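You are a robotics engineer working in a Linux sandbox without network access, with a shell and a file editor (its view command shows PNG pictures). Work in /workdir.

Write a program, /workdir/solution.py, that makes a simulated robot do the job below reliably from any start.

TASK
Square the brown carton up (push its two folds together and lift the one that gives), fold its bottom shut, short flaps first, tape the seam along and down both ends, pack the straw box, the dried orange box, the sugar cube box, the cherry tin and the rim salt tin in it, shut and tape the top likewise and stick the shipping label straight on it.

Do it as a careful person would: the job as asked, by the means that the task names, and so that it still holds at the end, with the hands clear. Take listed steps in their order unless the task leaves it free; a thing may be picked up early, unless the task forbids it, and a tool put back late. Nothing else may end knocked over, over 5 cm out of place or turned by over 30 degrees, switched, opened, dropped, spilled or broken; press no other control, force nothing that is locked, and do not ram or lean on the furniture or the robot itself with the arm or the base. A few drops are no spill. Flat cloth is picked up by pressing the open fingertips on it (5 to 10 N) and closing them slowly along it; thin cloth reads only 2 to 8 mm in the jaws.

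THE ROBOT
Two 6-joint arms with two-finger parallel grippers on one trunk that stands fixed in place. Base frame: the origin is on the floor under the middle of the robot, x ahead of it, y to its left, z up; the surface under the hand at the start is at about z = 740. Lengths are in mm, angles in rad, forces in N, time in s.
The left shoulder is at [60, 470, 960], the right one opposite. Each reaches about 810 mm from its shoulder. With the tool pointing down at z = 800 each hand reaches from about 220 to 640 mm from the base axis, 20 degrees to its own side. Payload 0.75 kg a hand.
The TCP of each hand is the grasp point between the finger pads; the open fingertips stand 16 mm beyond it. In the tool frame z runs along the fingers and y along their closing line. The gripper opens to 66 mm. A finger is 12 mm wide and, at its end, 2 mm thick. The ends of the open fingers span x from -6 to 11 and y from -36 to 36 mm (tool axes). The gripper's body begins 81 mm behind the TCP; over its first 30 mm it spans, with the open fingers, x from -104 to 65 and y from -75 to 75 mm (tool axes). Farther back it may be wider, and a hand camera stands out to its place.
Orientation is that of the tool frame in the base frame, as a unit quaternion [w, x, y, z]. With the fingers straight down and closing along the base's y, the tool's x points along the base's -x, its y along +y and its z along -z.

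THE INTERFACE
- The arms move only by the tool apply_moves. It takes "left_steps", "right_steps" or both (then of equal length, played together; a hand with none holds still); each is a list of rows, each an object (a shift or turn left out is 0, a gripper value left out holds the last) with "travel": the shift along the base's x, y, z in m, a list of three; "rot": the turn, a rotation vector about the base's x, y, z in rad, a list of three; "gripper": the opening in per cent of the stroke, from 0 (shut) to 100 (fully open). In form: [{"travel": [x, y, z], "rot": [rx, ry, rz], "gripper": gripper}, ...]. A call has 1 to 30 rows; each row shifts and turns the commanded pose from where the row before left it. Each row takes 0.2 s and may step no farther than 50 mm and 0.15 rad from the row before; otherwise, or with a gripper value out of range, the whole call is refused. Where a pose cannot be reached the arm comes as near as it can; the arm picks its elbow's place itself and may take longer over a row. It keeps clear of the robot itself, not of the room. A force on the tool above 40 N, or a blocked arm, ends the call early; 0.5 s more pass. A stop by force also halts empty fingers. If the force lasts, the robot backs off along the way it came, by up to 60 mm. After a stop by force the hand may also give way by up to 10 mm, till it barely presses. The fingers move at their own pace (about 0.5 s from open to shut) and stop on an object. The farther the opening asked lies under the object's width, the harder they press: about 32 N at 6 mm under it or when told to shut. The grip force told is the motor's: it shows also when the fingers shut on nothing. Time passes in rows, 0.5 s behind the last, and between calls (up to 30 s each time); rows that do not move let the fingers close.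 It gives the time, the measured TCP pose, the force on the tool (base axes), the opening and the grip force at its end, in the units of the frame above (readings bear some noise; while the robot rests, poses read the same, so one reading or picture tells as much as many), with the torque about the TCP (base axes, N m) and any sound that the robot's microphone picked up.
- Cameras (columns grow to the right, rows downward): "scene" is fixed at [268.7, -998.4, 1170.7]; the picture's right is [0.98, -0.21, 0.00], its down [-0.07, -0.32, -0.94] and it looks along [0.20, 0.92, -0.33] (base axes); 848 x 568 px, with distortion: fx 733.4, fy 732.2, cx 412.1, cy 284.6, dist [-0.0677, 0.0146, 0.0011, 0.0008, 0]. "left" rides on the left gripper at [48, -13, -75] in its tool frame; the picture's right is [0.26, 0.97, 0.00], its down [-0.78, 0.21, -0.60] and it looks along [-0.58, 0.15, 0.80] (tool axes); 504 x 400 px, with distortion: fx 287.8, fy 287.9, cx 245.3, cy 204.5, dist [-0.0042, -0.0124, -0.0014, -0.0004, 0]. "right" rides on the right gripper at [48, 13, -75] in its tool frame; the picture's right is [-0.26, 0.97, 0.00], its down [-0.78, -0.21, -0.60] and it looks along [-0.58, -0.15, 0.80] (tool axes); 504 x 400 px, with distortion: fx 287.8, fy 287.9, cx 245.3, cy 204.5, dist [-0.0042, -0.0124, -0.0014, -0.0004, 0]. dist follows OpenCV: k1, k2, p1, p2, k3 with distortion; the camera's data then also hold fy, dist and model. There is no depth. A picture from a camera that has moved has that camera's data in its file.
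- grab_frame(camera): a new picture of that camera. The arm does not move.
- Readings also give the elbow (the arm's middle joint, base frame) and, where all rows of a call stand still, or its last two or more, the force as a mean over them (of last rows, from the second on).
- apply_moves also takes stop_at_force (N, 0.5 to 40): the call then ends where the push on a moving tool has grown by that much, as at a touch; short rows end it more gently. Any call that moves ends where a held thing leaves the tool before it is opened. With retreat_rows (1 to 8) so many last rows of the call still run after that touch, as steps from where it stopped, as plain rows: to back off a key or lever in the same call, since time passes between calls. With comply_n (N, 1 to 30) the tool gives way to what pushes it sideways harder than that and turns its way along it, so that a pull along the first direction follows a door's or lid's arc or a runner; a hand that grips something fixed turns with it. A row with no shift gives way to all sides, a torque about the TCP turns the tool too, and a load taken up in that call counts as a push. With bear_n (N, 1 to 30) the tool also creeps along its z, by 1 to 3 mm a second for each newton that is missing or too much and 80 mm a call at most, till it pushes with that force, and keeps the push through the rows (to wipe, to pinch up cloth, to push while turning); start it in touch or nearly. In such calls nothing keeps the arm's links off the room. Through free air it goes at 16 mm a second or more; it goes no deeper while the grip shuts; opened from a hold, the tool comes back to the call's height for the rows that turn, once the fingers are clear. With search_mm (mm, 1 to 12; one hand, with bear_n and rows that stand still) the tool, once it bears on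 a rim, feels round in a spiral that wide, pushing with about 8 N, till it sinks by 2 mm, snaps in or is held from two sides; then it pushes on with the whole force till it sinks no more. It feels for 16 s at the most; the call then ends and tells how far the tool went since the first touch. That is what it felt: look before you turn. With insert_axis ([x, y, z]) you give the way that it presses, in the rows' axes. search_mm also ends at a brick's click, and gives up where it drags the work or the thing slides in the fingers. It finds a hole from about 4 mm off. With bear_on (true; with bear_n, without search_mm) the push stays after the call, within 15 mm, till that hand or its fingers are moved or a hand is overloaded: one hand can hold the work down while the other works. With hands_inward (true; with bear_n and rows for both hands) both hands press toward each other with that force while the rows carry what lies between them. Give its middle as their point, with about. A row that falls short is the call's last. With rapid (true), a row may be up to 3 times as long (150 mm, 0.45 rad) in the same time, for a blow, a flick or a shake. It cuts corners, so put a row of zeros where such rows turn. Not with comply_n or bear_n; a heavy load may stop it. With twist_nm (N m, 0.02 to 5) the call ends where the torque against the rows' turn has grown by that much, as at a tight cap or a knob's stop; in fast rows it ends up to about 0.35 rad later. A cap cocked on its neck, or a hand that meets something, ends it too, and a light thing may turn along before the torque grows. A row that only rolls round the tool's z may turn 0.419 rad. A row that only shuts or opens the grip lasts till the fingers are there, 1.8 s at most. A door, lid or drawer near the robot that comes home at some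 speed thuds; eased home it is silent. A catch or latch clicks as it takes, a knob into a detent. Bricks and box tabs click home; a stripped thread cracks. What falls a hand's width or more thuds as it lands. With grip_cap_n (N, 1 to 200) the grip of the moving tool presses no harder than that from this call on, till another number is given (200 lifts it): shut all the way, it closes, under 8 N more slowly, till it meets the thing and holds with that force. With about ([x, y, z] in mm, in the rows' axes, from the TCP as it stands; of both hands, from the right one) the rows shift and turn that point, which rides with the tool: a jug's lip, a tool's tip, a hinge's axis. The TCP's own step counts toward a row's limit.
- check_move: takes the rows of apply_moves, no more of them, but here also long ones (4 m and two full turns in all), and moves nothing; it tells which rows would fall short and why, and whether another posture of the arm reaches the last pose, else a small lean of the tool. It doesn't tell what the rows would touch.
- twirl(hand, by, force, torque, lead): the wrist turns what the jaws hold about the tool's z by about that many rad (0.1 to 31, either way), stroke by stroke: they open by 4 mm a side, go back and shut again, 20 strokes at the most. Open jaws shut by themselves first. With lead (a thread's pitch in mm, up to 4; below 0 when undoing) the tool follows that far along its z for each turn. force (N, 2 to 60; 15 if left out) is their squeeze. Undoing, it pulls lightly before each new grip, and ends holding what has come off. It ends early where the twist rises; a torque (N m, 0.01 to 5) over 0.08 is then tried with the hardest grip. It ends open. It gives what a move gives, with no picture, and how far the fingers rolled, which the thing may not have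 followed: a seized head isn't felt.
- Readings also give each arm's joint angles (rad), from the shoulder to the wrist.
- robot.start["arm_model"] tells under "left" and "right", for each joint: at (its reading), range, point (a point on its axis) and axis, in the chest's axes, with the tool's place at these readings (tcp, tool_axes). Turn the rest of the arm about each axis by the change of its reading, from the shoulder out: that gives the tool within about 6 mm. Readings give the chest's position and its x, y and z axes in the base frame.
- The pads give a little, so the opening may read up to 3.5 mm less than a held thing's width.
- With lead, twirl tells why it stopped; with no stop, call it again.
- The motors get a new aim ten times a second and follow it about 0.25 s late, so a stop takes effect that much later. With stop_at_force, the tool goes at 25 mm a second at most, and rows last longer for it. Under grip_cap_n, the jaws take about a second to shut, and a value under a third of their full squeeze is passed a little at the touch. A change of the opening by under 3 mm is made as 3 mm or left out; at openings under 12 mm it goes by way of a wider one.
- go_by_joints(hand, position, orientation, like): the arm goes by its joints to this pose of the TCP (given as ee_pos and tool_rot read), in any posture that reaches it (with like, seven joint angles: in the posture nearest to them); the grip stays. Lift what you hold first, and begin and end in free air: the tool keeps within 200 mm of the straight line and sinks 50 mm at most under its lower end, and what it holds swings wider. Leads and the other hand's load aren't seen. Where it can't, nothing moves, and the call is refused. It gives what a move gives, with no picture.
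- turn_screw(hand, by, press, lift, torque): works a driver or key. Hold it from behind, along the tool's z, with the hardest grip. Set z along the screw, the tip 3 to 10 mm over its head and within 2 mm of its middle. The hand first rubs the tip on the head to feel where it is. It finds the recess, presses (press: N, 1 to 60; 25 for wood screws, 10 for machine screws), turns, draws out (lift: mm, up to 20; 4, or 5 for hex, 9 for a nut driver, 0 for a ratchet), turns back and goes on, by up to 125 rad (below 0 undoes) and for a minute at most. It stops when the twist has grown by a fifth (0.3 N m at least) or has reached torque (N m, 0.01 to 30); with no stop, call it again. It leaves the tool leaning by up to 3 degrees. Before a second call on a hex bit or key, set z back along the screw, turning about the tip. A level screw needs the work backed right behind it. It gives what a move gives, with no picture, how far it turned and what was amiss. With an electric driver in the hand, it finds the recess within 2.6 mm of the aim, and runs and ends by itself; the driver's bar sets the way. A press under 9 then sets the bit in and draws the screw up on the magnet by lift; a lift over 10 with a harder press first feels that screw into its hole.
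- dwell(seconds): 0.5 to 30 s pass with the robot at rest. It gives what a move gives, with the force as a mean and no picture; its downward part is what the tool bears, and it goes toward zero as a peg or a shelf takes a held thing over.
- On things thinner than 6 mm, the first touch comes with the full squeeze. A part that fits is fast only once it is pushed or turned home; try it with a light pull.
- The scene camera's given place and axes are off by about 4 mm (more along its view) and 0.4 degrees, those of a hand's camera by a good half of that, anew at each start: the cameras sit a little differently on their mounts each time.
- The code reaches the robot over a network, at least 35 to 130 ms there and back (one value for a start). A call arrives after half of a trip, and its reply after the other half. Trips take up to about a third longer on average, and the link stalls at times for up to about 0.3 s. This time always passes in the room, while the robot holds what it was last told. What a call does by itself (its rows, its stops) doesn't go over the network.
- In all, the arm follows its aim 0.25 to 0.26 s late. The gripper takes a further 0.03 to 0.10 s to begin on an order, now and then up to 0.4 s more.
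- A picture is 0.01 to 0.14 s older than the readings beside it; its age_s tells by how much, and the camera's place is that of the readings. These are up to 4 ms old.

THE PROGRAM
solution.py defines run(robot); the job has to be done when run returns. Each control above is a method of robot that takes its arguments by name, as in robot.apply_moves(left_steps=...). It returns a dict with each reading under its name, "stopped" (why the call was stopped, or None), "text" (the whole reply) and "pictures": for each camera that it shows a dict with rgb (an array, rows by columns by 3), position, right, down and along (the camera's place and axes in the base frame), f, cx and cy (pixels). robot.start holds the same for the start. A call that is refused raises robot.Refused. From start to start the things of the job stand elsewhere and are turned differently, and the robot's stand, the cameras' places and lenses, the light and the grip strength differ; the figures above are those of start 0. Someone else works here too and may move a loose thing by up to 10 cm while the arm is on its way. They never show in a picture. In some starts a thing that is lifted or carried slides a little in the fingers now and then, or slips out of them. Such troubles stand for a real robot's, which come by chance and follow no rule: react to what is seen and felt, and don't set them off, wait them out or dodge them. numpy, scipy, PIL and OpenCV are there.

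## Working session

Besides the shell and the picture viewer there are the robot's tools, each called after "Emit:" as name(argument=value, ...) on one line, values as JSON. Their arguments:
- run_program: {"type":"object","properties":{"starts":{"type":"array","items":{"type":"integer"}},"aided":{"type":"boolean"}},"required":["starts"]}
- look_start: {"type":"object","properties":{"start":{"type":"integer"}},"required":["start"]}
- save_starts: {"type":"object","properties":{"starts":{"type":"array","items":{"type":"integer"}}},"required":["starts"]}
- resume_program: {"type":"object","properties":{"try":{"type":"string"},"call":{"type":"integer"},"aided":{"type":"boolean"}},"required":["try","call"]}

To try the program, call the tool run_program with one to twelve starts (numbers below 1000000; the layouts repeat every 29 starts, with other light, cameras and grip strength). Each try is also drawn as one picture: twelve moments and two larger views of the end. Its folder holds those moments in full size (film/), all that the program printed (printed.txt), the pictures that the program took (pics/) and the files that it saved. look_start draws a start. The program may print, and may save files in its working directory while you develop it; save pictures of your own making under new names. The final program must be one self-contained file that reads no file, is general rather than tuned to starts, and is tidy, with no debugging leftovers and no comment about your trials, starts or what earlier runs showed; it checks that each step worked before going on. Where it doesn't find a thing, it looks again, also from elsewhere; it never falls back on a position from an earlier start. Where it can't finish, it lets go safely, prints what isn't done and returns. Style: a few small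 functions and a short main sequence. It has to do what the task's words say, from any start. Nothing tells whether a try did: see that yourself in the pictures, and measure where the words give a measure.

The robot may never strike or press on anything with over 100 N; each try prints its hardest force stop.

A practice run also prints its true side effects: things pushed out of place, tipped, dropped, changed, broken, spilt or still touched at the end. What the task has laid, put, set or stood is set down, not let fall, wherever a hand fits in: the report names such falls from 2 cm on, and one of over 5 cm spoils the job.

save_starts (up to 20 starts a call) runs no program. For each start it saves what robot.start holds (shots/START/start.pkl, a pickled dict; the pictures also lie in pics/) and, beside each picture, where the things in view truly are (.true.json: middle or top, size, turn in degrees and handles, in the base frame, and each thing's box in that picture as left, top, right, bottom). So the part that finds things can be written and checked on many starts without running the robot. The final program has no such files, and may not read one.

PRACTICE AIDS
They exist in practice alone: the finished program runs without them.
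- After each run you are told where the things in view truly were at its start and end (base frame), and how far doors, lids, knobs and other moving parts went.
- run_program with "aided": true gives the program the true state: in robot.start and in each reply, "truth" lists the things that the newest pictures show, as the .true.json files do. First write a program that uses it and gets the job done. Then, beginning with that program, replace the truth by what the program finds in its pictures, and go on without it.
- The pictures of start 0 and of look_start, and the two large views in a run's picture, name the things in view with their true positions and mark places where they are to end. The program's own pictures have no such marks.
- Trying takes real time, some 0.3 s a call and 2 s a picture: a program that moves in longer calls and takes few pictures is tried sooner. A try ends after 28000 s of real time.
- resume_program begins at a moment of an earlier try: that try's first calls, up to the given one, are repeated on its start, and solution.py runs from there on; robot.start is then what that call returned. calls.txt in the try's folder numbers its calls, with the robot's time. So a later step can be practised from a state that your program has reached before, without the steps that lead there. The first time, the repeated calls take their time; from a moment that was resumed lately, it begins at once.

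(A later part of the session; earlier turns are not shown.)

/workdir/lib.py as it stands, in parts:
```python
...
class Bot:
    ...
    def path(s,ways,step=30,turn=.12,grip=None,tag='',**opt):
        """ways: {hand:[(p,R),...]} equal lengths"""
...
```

```bash
cd /workdir && cat core.py
```

```text
import cv2
import numpy as np
from scipy.ndimage import map_coordinates
from scipy.optimize import least_squares
from scipy.spatial.transform import Rotation

X, Y, Z = np.eye(3)
TABLE = 740.0


class Failed(Exception):
    """A step that could not be done."""


def persist(tries, step, recover):
    """Do a step; each time that it fails, recover and begin it again."""
    for attempt in range(tries - 1):
        try:
            return step(attempt)
        except Failed as trouble:
            print(f"Trying again, as {trouble}.")
            recover()
    return step(tries - 1)


# ---------------------------------------------------------------- geometry

def vec(*values):
    return np.array(values, float)


def unit(v):
    return np.asarray(v, float) / np.linalg.norm(v)


def rot(vector):
    return cv2.Rodrigues(np.asarray(vector, float))[0]


def turn(axis, degrees):
    return rot(unit(axis) * np.radians(degrees))


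def rotvec(matrix):
    return Rotation.from_matrix(matrix).as_rotvec()


def cos(degrees):
    return np.cos(np.radians(degrees))


def sin(degrees):
    return np.sin(np.radians(degrees))


def level(degrees):
    return vec(cos(degrees), sin(degrees), 0)


def bearing(v):
    return np.degrees(np.arctan2(v[1], v[0]))


def pose(position=(0, 0, 0), axes=np.eye(3)):
    m = np.eye(4)
    m[:3, :3], m[:3, 3] = axes, position
    return m


def inverse(m):
    return pose(-m[:3, :3].T @ m[:3, 3], m[:3, :3].T)


def apply(m, points):
    return np.asarray(points, float) @ m[:3, :3].T + m[:3, 3]


def shifted(m, by):
    return pose(m[:3, 3] + by, m[:3, :3])


def axes_from(z, x=None, y=None):
    """Axes with the given z and with x (or y) as near as may be to the one given."""
    z = unit(z)
    y = unit(np.cross(z, x)) if x is not None else unit(y - z * (z @ y))
    return np.column_stack([np.cross(y, z), y, z])


def between(a, b, t):
    return pose(a[:3, 3] + (b[:3, 3] - a[:3, 3]) * t, rot(rotvec(b[:3, :3] @ a[:3, :3].T) * t) @ a[:3, :3])


def gap(a, b):
    """Distance (mm) and angle (rad) between two poses."""
    return np.linalg.norm(a[:3, 3] - b[:3, 3]), np.linalg.norm(rotvec(b[:3, :3] @ a[:3, :3].T))


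def within(a, b, distance, angle):
    return np.all(np.less(gap(a, b), (distance, angle)))


# ---------------------------------------------------------------- the arms

UPPER_ARM, FOREARM, HAND, CRANK = 305.94, 300.0, 199.7, 0.1974
LOW = vec(-3.054, -1.815, 0.035, -3.054, -1.833, -3.054)
HIGH = vec(3.054, 1.27, 3.107, 3.054, 2.199, 3.054)      # the shoulder needs less margin, as it is aimed above its sag
SOFTNESS = vec(0.33, 0.33, 0.25, 0.7, 0.4, 3.0)     # of the joints, in degrees per N m
STROKE = 66.0


class Arm:
    """Kinematics of one arm, the errors of its readings and what it was last told."""

    def __init__(self, name, side):
        self.name, self.side = name, side
        self.shoulder = vec(60, 470 * side, 960)
        self.camera = pose((48, -13 * side, -75), axes_from((-0.577, 0.154 * side, 0.802), x=(0.257 * side, 0.966, 0)))
        self.offset = np.zeros(6)       # true joint angles less the read ones
        self.mount = np.zeros(6)        # the camera's true place on the hand less the given one
        self.tip = np.zeros(3)          # the fingers' true place on the hand less the given one
        self.bias = np.zeros(6)         # learned part of how far the joints trail everywhere
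        self.trim = np.zeros(6)         # and in the present posture
        self.slack = np.zeros(6)        # which way each joint last moved, -1 to 1
        self.load = np.zeros(6)         # the force that the tool is to exert, and the moment about its TCP
        self.adrift = False             # whether its command is known only roughly
        self.read = self.q = self.aim = None

    def chain(self, q):
        """Tool pose, and a point on and the direction of each joint's axis."""
        base = rot(-self.side * q[0] * Z)
        elbow = self.shoulder + base @ rot(Y * (q[1] + CRANK)) @ Z * UPPER_ARM
        fore = base @ rot(Y * (q[1] + q[2]))
        wrist = elbow + fore[:, 2] * FOREARM
        rolled = fore @ rot(-self.side * q[3] * Z)
        tool = rolled @ rot(Y * q[4]) @ rot(-self.side * q[5] * Z)
        points = np.array([self.shoulder, self.shoulder, elbow, wrist, wrist, wrist])
        axes = np.array([-self.side * Z, base[:, 1], base[:, 1],
                         -self.side * fore[:, 2], rolled[:, 1], -self.side * tool[:, 2]])
        return pose(wrist + tool[:, 2] * HAND, tool), points, axes

    def nominal(self, q):
        return self.chain(q)[0]

    def forward(self, q):
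        return self.nominal(q) @ pose(self.tip)

    def solutions(self, tool, margin=0.08):
        """The elbow-up joint angles that give this tool pose, within the joints' ranges."""
        w = apply(tool, -self.tip - Z * HAND) - self.shoulder
        d = np.linalg.norm(w)
        if not 120 < d < UPPER_ARM + FOREARM - 3:
            return []
        heading, slope = np.arctan2(w[1], w[0]), np.arctan2(np.hypot(w[0], w[1]), w[2])
        upper = slope - np.arccos((UPPER_ARM ** 2 + d * d - FOREARM ** 2) / (2 * UPPER_ARM * d)) - CRANK
        fore = slope + np.arccos((FOREARM ** 2 + d * d - UPPER_ARM ** 2) / (2 * FOREARM * d))
        m = (rot(heading * Z) @ rot(fore * Y)).T @ tool[:3, :3]
        found = []
        for s in (1, -1):
            q = vec(-self.side * heading, upper, fore - upper, -self.side * np.arctan2(s * m[1, 2], s * m[0, 2]),
                    s * np.arccos(np.clip(m[2, 2], -1, 1)), -self.side * np.arctan2(s * m[2, 1], -s * m[2, 0]))
            if (q - self.offset > LOW + margin).all() and (q - self.offset < HIGH - margin).all():
                found.append(q)
        return found

    def solve(self, tool, near=None):
        """The joint angles nearest to the given ones, or else those with the wrist bent the usual way."""
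        found = self.solutions(tool)
        if not found:
            raise Failed(f"the {self.name} arm cannot reach {np.round(tool[:3, 3])}")
        return found[0] if near is None else min(found, key=lambda q: np.abs(q - near).sum())

    def weight_torques(self, q):
        """Torque (N m) of the arm's own weight about the shoulder and the elbow."""
        tool, (shoulder, _, elbow, wrist, _, _), axes = self.chain(q)
        ahead = np.cross(axes[1], Z) * 9.81e-3
        hand, fore = wrist + tool[:3, 2] * 75, (elbow + wrist) / 2
        return (ahead @ (0.56 * (elbow - shoulder) + 0.75 * (fore - shoulder) + hand - shoulder),
                ahead @ (0.75 * (fore - elbow) + hand - elbow))

    def true_joints(self, read):
        return read + self.offset + vec(0, np.radians(0.025) * (self.weight_torques(read)[0] - 6), 0, 0, 0, 0)

    def aim_for(self, q, slack):
        """The pose to command so that, after sag, friction and load, the joints truly stand at q."""
        shoulder, elbow = self.weight_torques(q)
        tool, points, axes = self.chain(q)
        wrist = axes @ np.cross(Z, tool[:3, 2])
        sag = vec(0, -0.18 * shoulder, -0.08 * elbow, -0.55 * wrist[3], -0.35 * wrist[4], 0)
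        friction = vec(0.2, 0.44 + 0.08 * abs(shoulder), 0.45, 0.17, 0.21, 0.24)
        strain = SOFTNESS * (np.c_[np.cross(axes, tool[:3, 3] - points), axes] @ self.load) / 1000
        lead = np.radians(sag + friction * slack + strain) + self.bias + self.trim
        return self.nominal(2 * q - self.true_joints(q) + lead)

    @property
    def goal(self):
        """Where the tool is meant to be."""
        return self.forward(self.q)

    @property
    def tool(self):
        """Where the tool truly is."""
        return self.forward(self.true_joints(self.read))


class Rig:
    """Both arms and the cameras, in true coordinates."""

    def __init__(self, robot):
        self.robot = robot
        self.left, self.right = self.arms = Arm("left", 1), Arm("right", -1)
        self.tones, self.heard = {}, ""
        self.take(robot.start)
        for arm in self.arms:
            self.resync(arm)

    def take(self, reply):
        if "left_ee_pos" in reply:
            self.reply = reply
            for arm in self.arms:
                arm.read = np.delete(reply[arm.name + "_joint angles"], 2).astype(float)
        return reply

    def call(self, control, **arguments):
        reply = getattr(self.robot, control)(**arguments)
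        self.heard += "".join(line for line in reply["text"].splitlines() if line.startswith("heard"))
        return self.take(reply)

    def drive(self, arms, control, **arguments):
        """A call that moves these arms, and has to run to its end. A stop resets the commands of both."""
        try:
            reply = self.call(control, **arguments)
            trouble = reply["stopped"] or "out of reach" in reply["text"] and "out of reach"
            arms = self.arms if reply["stopped"] else arms
        except self.robot.Refused as refusal:
            trouble = refusal
        if trouble:
            for arm in arms:
                self.resync(arm)
            raise Failed(f"a move was cut short ({trouble})")

    def jump(self, arm, q):
        """Go far by the robot's own planner, which also makes its command known."""
        arm.q, arm.slack, arm.trim = q, np.sign(q - arm.read), np.zeros(6)
        arm.aim, arm.adrift = arm.aim_for(q, arm.slack), False
        self.drive([arm], "go_by_joints", hand=arm.name, position=arm.aim[:3, 3].tolist(), like=np.insert(q, 2, 0).tolist(),
                   orientation=np.roll(Rotation.from_matrix(arm.aim[:3, :3]).as_quat(), 1).tolist())

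    def resync(self, arm):
        arm.q, arm.slack, arm.trim, arm.load = arm.true_joints(arm.read), np.zeros(6), np.zeros(6), np.zeros(6)
        arm.aim, arm.adrift = arm.aim_for(arm.q, arm.slack), True

    def width(self, arm):
        return self.reply[arm.name + "_grip_width"]

    def force(self, arm):
        return np.array(self.reply[arm.name + "_force"], float)

    def look(self, arm):
        """A new picture from a hand's camera."""
        view = View(self.call("grab_frame", camera=arm.name)["pictures"][arm.name], arm)
        self.tones.setdefault(arm.name, view.balance(self.tones.get(arm.name)))
        return view

    def play(self, tracks, grips=None, loads=None, **options):
        """Run through lists of joint angles, one row each, easing into the loads."""
        count = max(len(track) for track in tracks.values())
        for first in range(0, count, 30):
            steps = {}
            for arm, track in tracks.items():
                rows = steps[arm.name + "_steps"] = []
                for i in range(first, min(first + 30, count)):
                    q = track[min(i, len(track) - 1)]
                    arm.slack = np.clip(arm.slack + (q - arm.q) / 0.004, -1, 1)
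                    arm.trim = arm.trim * np.exp(-np.abs(q - arm.q) / 0.1)
                    if loads and arm in loads:
                        arm.load = arm.load + (np.pad(loads[arm], (0, 6 - len(loads[arm]))) - arm.load) / (count - i)
                    aim = arm.aim_for(q, arm.slack)
                    distance, angle = gap(arm.aim, aim)
                    aim = between(arm.aim, aim, min(1, 49.5 / max(distance, 1), 0.149 / max(angle, 0.01)))
                    rows.append({"travel": ((aim[:3, 3] - arm.aim[:3, 3]) / 1000).tolist(),
                                 "rot": rotvec(aim[:3, :3] @ arm.aim[:3, :3].T).tolist()})
                    if grips and arm in grips:
                        rows[-1]["gripper"] = float(np.clip(100 * grips[arm] / STROKE, 0, 100))
                    arm.q, arm.aim = q, aim
            self.drive(tracks, "apply_moves", **steps, **options)

    def move(self, ways, speed=120, grips=None, **options):
        """Move the tools in straight lines through their lists of poses, in step with each other."""
        tracks = {arm: [arm.q] for arm in ways}
        for poses in zip(*ways.values()):
            starts = [arm.forward(tracks[arm][-1]) for arm in ways]
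            longest = max(max(d, 330 * a) for d, a in map(gap, starts, poses))
            count = max(1, int(np.ceil(longest / (0.2 * speed))))
            for arm, start, end in zip(ways, starts, poses):
                for i in range(count):
                    tracks[arm].append(arm.solve(between(start, end, (i + 1) / count), tracks[arm][-1]))
        self.play({arm: track[1:] for arm, track in tracks.items()}, grips, **options)

    def go(self, arm, *poses, grip=None, **options):
        self.move({arm: poses}, grips=None if grip is None else {arm: grip}, **options)

    def swing(self, targets, grips=None, speed=190):
        """Move to the given joint angles through joint space."""
        tracks = {}
        for arm, q in targets.items():
            if arm.adrift or q[4] * arm.q[4] < 0.03:
                self.jump(arm, q)
            fine = [arm.forward(arm.q + (q - arm.q) * t) for t in np.linspace(0, 1, 13)]
            longest = 12 * max(max(d, 330 * a) for d, a in map(gap, fine, fine[1:]))
            count = int(max(longest, 200 * np.abs(q - arm.q).max()) / (0.2 * speed)) + 1
            tracks[arm] = [arm.q + (q - arm.q) * (i + 1) / count for i in range(count)]
        self.play(tracks, grips)
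        for arm, q in targets.items():
            if not within(arm.tool, arm.goal, 20, 0.08):      # its command has been reset unnoticed
                self.jump(arm, q)

    def grip(self, arm, width, **options):
        try:
            self.play({arm: [arm.q]}, {arm: width}, **options)
        except Failed:
            if abs(self.width(arm) - width) > 5:
                raise

    def bear(self, loads, rows=4):
        """Where the tools stand, come to exert these forces."""
        self.play({arm: [arm.q] * rows for arm in loads}, loads=loads)

    def settle(self, *arms, tolerance=1.2):
        """Take out what the joints still trail. An arm that hardly follows has met something, and is left so."""
        late = dict.fromkeys(arms, np.inf)
        for _ in range(3):
            behind = {arm: gap(arm.tool, arm.goal)[0] for arm in late}
            late = {arm: by for arm, by in behind.items() if tolerance < by < max(4.5, 0.75 * late[arm])}
            if not late:
                return
            for arm in late:
                error = arm.q - arm.true_joints(arm.read)
                off = np.abs(error) > 0.0015
                arm.bias = arm.bias + 0.1 * np.clip(error, -0.02, 0.02)
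                arm.trim = arm.trim + off * np.where(error * arm.slack > 0, 0.8, 0.4) * error
                arm.slack = np.where(off, np.sign(error), arm.slack)
            self.play({arm: [arm.q] for arm in late})


# ---------------------------------------------------------------- pictures

CARD_WARMTH = 0.35      # log(red / blue) of the carton, above the table's


class View:
    """A picture, with the true place of the hand camera that took it."""

    def __init__(self, picture, arm):
        self.rgb, self.arm = picture["rgb"], arm
        self.matrix = np.array([[picture["f"], 0, picture["cx"]], [0, picture["fy"], picture["cy"]], [0, 0, 1]])
< truncated lines 356-397 >
...ximum(share, 0.5), 0.5, 0.3) * ramp(self.bright, 18, 30)
        return inside, (1 - inside) * ramp(self.bright, 45, 60)

    def project(self, points, camera=None):
        camera = self.pose if camera is None else camera
        c = (np.asarray(points, float) - camera[:3, 3]) @ camera[:3, :3]
        depth = np.maximum(c[..., 2], 5)
        x, y = c[..., 0] / depth, c[..., 1] / depth
        k1, k2, p1, p2, k3 = self.dist
        r2 = np.minimum(x * x + y * y, 1.6)
        scale = 1 + r2 * (k1 + r2 * (k2 + r2 * k3))
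        u = x * scale + 2 * p1 * x * y + p2 * (r2 + 2 * x * x)
        v = y * scale + p1 * (r2 + 2 * y * y) + 2 * p2 * x * y
        return np.stack([u, v], -1) * self.matrix[[0, 1], [0, 1]] + self.matrix[:2, 2]

    def sample(self, image, points, outside=0):
        uv = self.project(points)
        return map_coordinates(image, [uv[..., 1], uv[..., 0]], order=1, cval=outside)


# ---------------------------------------------------------------- fitting shapes to pictures

CUBE = np.array([[i, j, k] for i in (-0.5, 0.5) for j in (-0.5, 0.5) for k in (-0.5, 0.5)])


def block(centre, size, axes=np.eye(3)):
    return np.asarray(centre, float) + (CUBE * size) @ axes.T


def drum(centre, diameter, height):
    ring = np.linspace(0, 360, 32, endpoint=False)
    return centre + np.array([(cos(a) * diameter / 2, sin(a) * diameter / 2, z * height) for a in ring for z in (-0.5, 0.5)])


def ramp(image, low, high):
    return np.clip((image - low) / (high - low), 0, 1)


def hulls(view, parts, camera=None):
    """The picture of convex parts: their corners' pixels, the order round each, and the mask of all."""
    pixels = view.project(parts, camera)
    rings = [cv2.convexHull(p.astype(np.float32), returnPoints=False)[:, 0] for p in pixels]
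    mask = np.zeros(view.bright.shape, np.uint8)
    for p, ring in zip(pixels, rings):
        cv2.fillConvexPoly(mask, np.round(p[ring] * 8).astype(np.int32), 1, shift=3)
    return pixels, rings, cv2.morphologyEx(mask, cv2.MORPH_CLOSE, np.ones((5, 5), np.uint8))


def spots(parts, marks):
    """Points on edges, each given as part, corner, next corner and share of the way."""
    part, first, second = marks[:, :3].astype(int).T
    return parts[part, first] * (1 - marks[:, 3:]) + parts[part, second] * marks[:, 3:]


def outline(view, parts, camera=None, spacing=6):
    """Marks along the parts' common outline, with their pixels and outward normals."""
    pixels, rings, mask = hulls(view, parts, camera)
    marks, normals = [(0, 0, 0, 0)], [(0, 0)]
    for part, (p, ring) in enumerate(zip(pixels, rings)):
        for i, j in zip(ring, np.roll(ring, -1)):
            edge = p[j] - p[i]
            length = np.linalg.norm(edge)
            if 0.5 * spacing < length < 2000:
                normal = vec(edge[1], -edge[0]) / length
                count = max(1, int(length / spacing))
                marks += [(part, i, j, (k + 0.5) / count) for k in range(count)]
                normals += [normal * np.sign(normal @ (p[i] - p.mean(0)))] * count
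    marks, normals = np.array(marks, float)[1:], np.array(normals, float)[1:]
    at = view.project(spots(parts, marks), camera)
    beyond = at + 2 * normals
    keep = map_coordinates(mask, [beyond[:, 1], beyond[:, 0]], order=0, cval=1) == 0
    return marks[keep], at[keep], normals[keep]


def find_steps(inside, outside, at, normals, reach):
    """Along each normal, the pixel where 'inside' gives way to 'outside', and whether there is one."""
    along = np.arange(-reach - 3, reach + 3.1, 0.5)
    line = at[:, None] + normals[:, None] * along[None, :, None]
    ins, outs = (map_coordinates(image, [line[..., 1], line[..., 0]], order=1) for image in (inside, outside))
    ins, outs = (np.lib.stride_tricks.sliding_window_view(a, 13, axis=1) for a in (ins, outs))
    score = ins[..., :5].mean(2) * outs[..., 8:].mean(2)
    best = np.argmax(score * (1 - 0.2 * np.abs(along[6:-6]) / reach), 1)
    rows = np.arange(len(at))
    share = ins[rows, best] / (ins[rows, best] + outs[rows, best] + 1e-3)
    return score[rows, best] > 0.5, at + normals * (along[best + 6] + (share.sum(1) - 6.5) / 2)[:, None]


def fit(pictures, build, start, sigma, reaches, spacing=6):
    """Adjust the numbers of a shape, build(numbers), until its outline lies on the pictures' edges.

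    Each picture is a view, its images of inside and outside, and which of the parts they show.
    Returns the numbers and the share of the outline's visible marks that found their edge."""
    numbers = np.array(start, float)
    for reach in reaches:
        parts, matches, seen = build(numbers), [], 0
        for view, (inside, outside), which in pictures:
            marks, at, normals = outline(view, parts[which], spacing=spacing)
            if len(marks):
                found, edge = find_steps(inside, outside, at, normals, reach)
                matches.append((view, which, marks[found], edge[found], normals[found]))
                seen += (map_coordinates(inside + outside, [at[:, 1], at[:, 0]], order=0) > 0.5).sum()

        def misses(x):
            shape = build(x)
            return np.concatenate([((view.project(spots(shape[which], marks)) - edge) * normals).sum(1)
                                   for view, which, marks, edge, normals in matches] + [(x - start) / sigma])

        numbers = least_squares(misses, numbers, loss="soft_l1", f_scale=max(0.5, reach / 8),
                                x_scale=sigma, max_nfev=14).x
    return numbers, (np.abs(misses(numbers)[:-len(numbers)]) < 1.5).sum() / max(seen, 25)


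def agreement(view, inside, outside, parts):
    """The share of the parts' visible outline that lies on an edge of the picture; 1 if next to none is visible."""
    _, at, normals = outline(view, parts)
    found, edge = find_steps(inside, outside, at, normals, 3)
    seen = (map_coordinates(inside + outside, [at[:, 1], at[:, 0]], order=0) > 0.5).sum()
    return (found & (np.linalg.norm(edge - at, axis=1) < 2)).sum() / seen if seen > 30 else 1


def overlap(views, colours, parts):
    """How many more pixels of their own colour than of another these parts cover."""
    return sum((hulls(view, parts)[2] * np.subtract(*colours(view))).sum() for view in views)


def layers(views, colours, which=slice(None)):
    return [(view, colours(view), which) for view in views]


def search(views, parts, colours, headings, allowed=None):
    """The score, and the x, y and heading, at which these parts cover the most of their colour with the least round them."""
    xs, ys, height = np.arange(80, 880, 4.0), np.arange(-740, 720, 4.0), parts[..., 2].mean()
    grid = np.stack([*np.meshgrid(xs, ys, indexing="ij"), np.full((len(xs), len(ys)), TABLE + height)], -1)
    inside, outside = np.sum([[view.sample(image, grid) for image in colours(view)] for view in views], 0)
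    evidence = (inside / np.maximum(inside + outside, 1)).astype(np.float32)
    half, best = int(np.abs(parts[..., :2]).max() / 2.8) + 7, (-1, None)
    for heading in headings:
        mask = np.zeros((2 * half + 1,) * 2, np.uint8)
        for corners in parts @ turn(Z, heading).T:
            cv2.fillConvexPoly(mask, cv2.convexHull(np.round(corners[:, 1::-1] / 4 + half).astype(np.int32)), 1)
        rim = cv2.dilate(mask, cv2.getStructuringElement(cv2.MORPH_ELLIPSE, (13, 13))) - mask
        score = cv2.filter2D(evidence, -1, mask / mask.sum() - rim / rim.sum(), borderType=cv2.BORDER_CONSTANT)
        if allowed:
            score[~allowed(grid[..., :2])] = -1
        i, j = np.unravel_index(score.argmax(), score.shape)
        if score[i, j] > best[0]:
            best = score[i, j], vec(xs[i], ys[j], heading)
    return best


# ---------------------------------------------------------------- the carton's shape

LENGTH, WIDTH, BOARD, FLAP = 240.0, 170.0, 3.6, 86.0
HINGE_HEIGHTS = 51.0, 47.0      # of the long and the short flaps, from the walls' middle
ON_FLAPS, ON_BOTTOM = HINGE_HEIGHTS[0] + FLAP, HINGE_HEIGHTS[0] + BOARD / 2      # that middle's height as it stands


def carton_parts(square, bottom=(0, 0, 0, 0), top=(0, 0, 0, 0)):
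    """Walls and flaps round the carton's middle: x along it, y across it, z to its top.

    square is the angle at the folds; the flaps' angles go front, right, back, left, and 90 is shut."""
    across = vec(-cos(square), sin(square), 0) * WIDTH / 2
    corners = [X * LENGTH / 2 - across, -X * LENGTH / 2 - across, -X * LENGTH / 2 + across, X * LENGTH / 2 + across]
    parts = []
    for i in range(4):
        first, second = corners[i], corners[(i + 1) % 4]
        span, along, height = np.linalg.norm(second - first), unit(second - first), HINGE_HEIGHTS[i % 2]
        inward = vec(along[1], -along[0], 0)
        middle = (first + second - inward * BOARD) / 2
        parts.append(block(middle, (span, BOARD, 2 * height), np.column_stack([along, inward, Z])))
        for end, angle in ((-Z, bottom[i]), (Z, top[i])):
            out, face = end * cos(angle) + inward * sin(angle), inward * cos(angle) - end * sin(angle)
            parts.append(block(middle + end * height + out * FLAP / 2, (span - 4, BOARD, FLAP),
                               np.column_stack([along, face, out])))
    return np.array(parts)


def on_table(x, y, heading, z=0):
    return pose((x, y, TABLE + z), turn(Z, heading))


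LYING = np.column_stack([Y, Z, X])      # the carton on its front wall, its top away from the robot
FLAT = apply(pose(Z * (BOARD + WIDTH / 2 * sin(2)), LYING), carton_parts(2))
FINGERTIPS = np.array([[(x, side * (STROKE / 2 + y), z)
                        for z, xs, ys in ((16, (-1.2, 8.6), (0, 1.5)), (-6, (-7, 12.9), (1, 11.7)))
                        for x in xs for y in ys] for side in (1, -1)])


# ---------------------------------------------------------------- finding the flat carton, and calibrating on it

def fit_fingers(arm, views):
    """Find the camera's place on the hand from where the open fingertips show."""
    for reach in (18, 8, 4, 3):
        matches = []
        for view in views:
            view.place()
            marks, at, normals = outline(view, FINGERTIPS, view.mounted, spacing=4)
            light = ramp(view.bright / np.percentile(view.bright[:150], 70), 0.35, 0.8)
            found, edge = find_steps(1 - light, light, at, normals, reach)
            found &= spots(FINGERTIPS, marks)[:, 2] > -4
            matches.append((view, spots(FINGERTIPS, marks[found]), edge[found], normals[found]))

        def misses(x):
            return np.concatenate([((view.project(points, shifted(view.mounted, x - arm.mount[:3])) - edge) * normals)
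                                   .sum(1) for view, points, edge, normals in matches] + [x / 2.5])

        arm.mount[:3] = least_squares(misses, arm.mount[:3], loss="soft_l1", f_scale=0.5).x


def fit_arms(arms, views, place):
    """Find the errors of the arms' readings, and the flat carton's place, from pictures of it."""
    spread = np.r_[np.radians([1, 0.7, 0.7, 2, 2, 2, 0.25, 0.25, 0.25]), 1.5, 1.5, 1.5]
    sigma, start = np.r_[100, 100, 20, spread, spread], np.r_[place, np.zeros(24)]
    numbers, images = start, [view.cardboard() for view in views]

    def adopt(x):
        for arm, errors in zip(arms, x[3:].reshape(2, -1)):
            arm.offset, arm.mount[3:], arm.tip = np.split(errors, (6, 9))
        for view in views:
            view.place()
        return apply(on_table(*x[:3]), FLAT)

    for reach in (36, 24, 12, 6, 3, 3):
        parts, matches = adopt(numbers), []
        for view, (inside, outside) in zip(views, images):
            marks, at, normals = outline(view, parts, spacing=9)
            found, edge = find_steps(inside, outside, at, normals, reach)
            matches.append((view, marks[found], edge[found], normals[found]))

        def misses(x):
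            shape = adopt(x)
            return np.concatenate([((view.project(spots(shape, marks)) - edge) * normals).sum(1)
                                   for view, marks, edge, normals in matches] + [2 * (x - start) / sigma])

        numbers = least_squares(misses, numbers, loss="soft_l1", f_scale=max(0.5, reach / 8),
                                x_scale=sigma, max_nfev=20).x
    parts = adopt(numbers)
    return numbers[:3], sorted(agreement(view, *image, parts) for view, image in zip(views, images))[2]


DOWN = turn(Y, 180)


def viewpoint(arm, eye, target, down):
    """The tool pose that puts the camera at eye, with target above the picture's middle."""
    axes = axes_from(np.subtract(target, eye), y=np.asarray(down, float)) @ turn(X, -10)
    return pose(eye, axes) @ inverse(arm.camera)


def parked(arm):
    return arm.solve(pose((290, 440 * arm.side, 1100), turn(Z, -20 * arm.side) @ DOWN))


def park(rig, *arms):
    rig.swing({arm: parked(arm) for arm in arms}, {arm: STROKE for arm in arms})


def varied_postures(arm, target, count):
    """Joint angles that show the target to the arm's camera and differ as much as may be."""
    chance, found = np.random.default_rng(0), []
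    for _ in range(1500):
        eye = chance.uniform((220, -60, 1040), (480, 430, 1260)) * (1, arm.side, 1)
        tool = viewpoint(arm, eye, target, turn(Z, chance.uniform(-180, 180)) @ X)
        if tool[2, 3] > 980 and tool[0, 3] < 500 and tool[2, 2] < -0.3:
            found += [q for q in arm.solutions(tool, 0.35) if q[4] > 0.35 and abs(q[3]) < 1.5 and abs(q[5]) < 2]
    found, chosen = np.array(found), [parked(arm)]
    for _ in range(count):
        apart = np.linalg.norm((found[:, None] - np.array(chosen)) * (3, 3, 2, 1, 1, 0.7), axis=2).min(1)
        chosen.append(found[apart.argmax()])
    return sorted(chosen[1:], key=lambda q: q[5])


def overview(rig, arm, across):
    tool = viewpoint(arm, (330, 170 * arm.side + across, 1230), (440, across, TABLE), X)
    rig.swing({arm: arm.solve(tool)})
    view = rig.look(arm)
    park(rig, arm)
    return view


def survey(rig):
    """Find the flat carton and calibrate both arms on it. Returns its pose, and the pictures."""
    views = []
    for across in (0, 150, -150):
        views += [overview(rig, arm, across) for arm in rig.arms]
        score, place = search(views, FLAT, View.cardboard, range(-45, 46, 3))
        if score > 0.5:
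            break
    else:
        raise Failed("the flat carton was not found")
    for arm in rig.arms:
        for q in varied_postures(arm, vec(*place[:2], TABLE), 8):
            rig.swing({arm: q})
            views.append(rig.look(arm))
        park(rig, arm)
        fit_fingers(arm, [view for view in views if view.arm is arm])
    views.append(overview(rig, rig.left, across))
    place, agreed = fit_arms(rig.arms, views, place)
    for arm in rig.arms:
        arm.q = arm.true_joints(arm.q)
    print('survey agreement', round(agreed, 2))
    if agreed < 0.55:
        raise Failed("the pictures of the flat carton do not agree")
    return on_table(*place), views
```

```bash
cd /workdir && ls runs/112_start211/pics | tail -150 | head -40; cat t63.py; ls runs/112_start211/film; ls runs/112_start211 | head -30
```

```text
592_left.json
592_left.png
594_left.json
594_left.png
595_right.json
595_right.png
607_left.json
607_left.png
608_right.json
608_right.png
618_left.json
618_left.png
619_right.json
619_right.png
633_left.json
633_left.png
634_right.json
634_right.png
674_right.json
674_right.png
676_right.json
676_right.png
678_right.json
678_right.png
694_right.json
694_right.png
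710_right.json
710_right.png
720_right.json
720_right.png
722_right.json
722_right.png
724_right.json
724_right.png
726_right.json
726_right.png
728_right.json
728_right.png
730_right.json
730_right.png
# t63.py run_start from to : the program's pictures
import sys,glob,cv2,numpy as np,os
d='runs/'+sys.argv[1]; a,b=int(sys.argv[2]),int(sys.argv[3]); cols=int(sys.argv[4]) if len(sys.argv)>4 else 8; W=1600//cols
fs=sorted((int(os.path.basename(f).split('_')[0]),f) for f in glob.glob(d+'/pics/*.png'))
ims=[]
for n,f in fs:
    if a<=n<=b:
        im=cv2.resize(cv2.imread(f),(W,W*4//5),interpolation=cv2.INTER_AREA); im=(255*(im/255.)**.7).astype(np.uint8); cv2.putText(im,os.path.basename(f)[:-4],(3,14),0,.5,(0,255,255),1); ims.append(im)
ims+=[ims[0]*0]*(-len(ims)%cols); cv2.imwrite('v/m.png',np.vstack([np.hstack(ims[k:k+cols]) for k in range(0,len(ims),cols)])); print(len(ims))
00_0s.png
01_40s.png
02_99s.png
03_140s.png
04_206s.png
05_317s.png
06_441s.png
07_678s.png
08_793s.png
09_927s.png
10_1142s.png
11_1226s.png
calls.txt
film
film.png
load.pkl
log.txt
marks.pkl
p_005_left.pkl
p_005_left.png
p_008_right.pkl
p_008_right.png
p_011_left.pkl
p_011_left.png
p_013_left.pkl
p_013_left.png
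p_015_left.pkl
p_015_left.png
p_017_left.pkl
p_017_left.png
p_020_left.pkl
p_020_left.png
p_022_left.pkl
p_022_left.png
p_024_left.pkl
p_024_left.png
p_026_left.pkl
p_026_left.png
p_029_right.pkl
p_029_right.png
p_031_right.pkl
p_031_right.png
```

```bash
cd /workdir && ls runs/112_start211/p_6[3-9]*.png; python3 - <<'E'
import cv2,glob,numpy as np,os
fs=sorted(glob.glob('runs/112_start211/p_6[3-8]*.png'))[:16]
ims=[]
for f in fs:
    im=cv2.resize(cv2.imread(f),(400,320),interpolation=cv2.INTER_AREA); im=(255*(im/255.)**.7).astype(np.uint8); cv2.putText(im,os.path.basename(f)[:-4],(3,14),0,.5,(0,255,255),1); ims.append(im)
ims+=[ims[0]*0]*(-len(ims)%4); cv2.imwrite('v/m.png',np.vstack([np.hstack(ims[k:k+4]) for k in range(0,len(ims),4)]))
E
```

```text
runs/112_start211/p_638_right.png
runs/112_start211/p_654_right.png
runs/112_start211/p_664_right.png
runs/112_start211/p_666_right.png
runs/112_start211/p_668_right.png
runs/112_start211/p_670_right.png
runs/112_start211/p_672_right.png
runs/112_start211/p_674_right.png
runs/112_start211/p_676_right.png
runs/112_start211/p_678_right.png
runs/112_start211/p_680_right.png
runs/112_start211/p_682_right.png
runs/112_start211/p_688_right.png
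runs/112_start211/p_690_right.png
runs/112_start211/p_692_right.png
runs/112_start211/p_694_right.png
runs/112_start211/p_696_right.png
runs/112_start211/p_698_right.png
```

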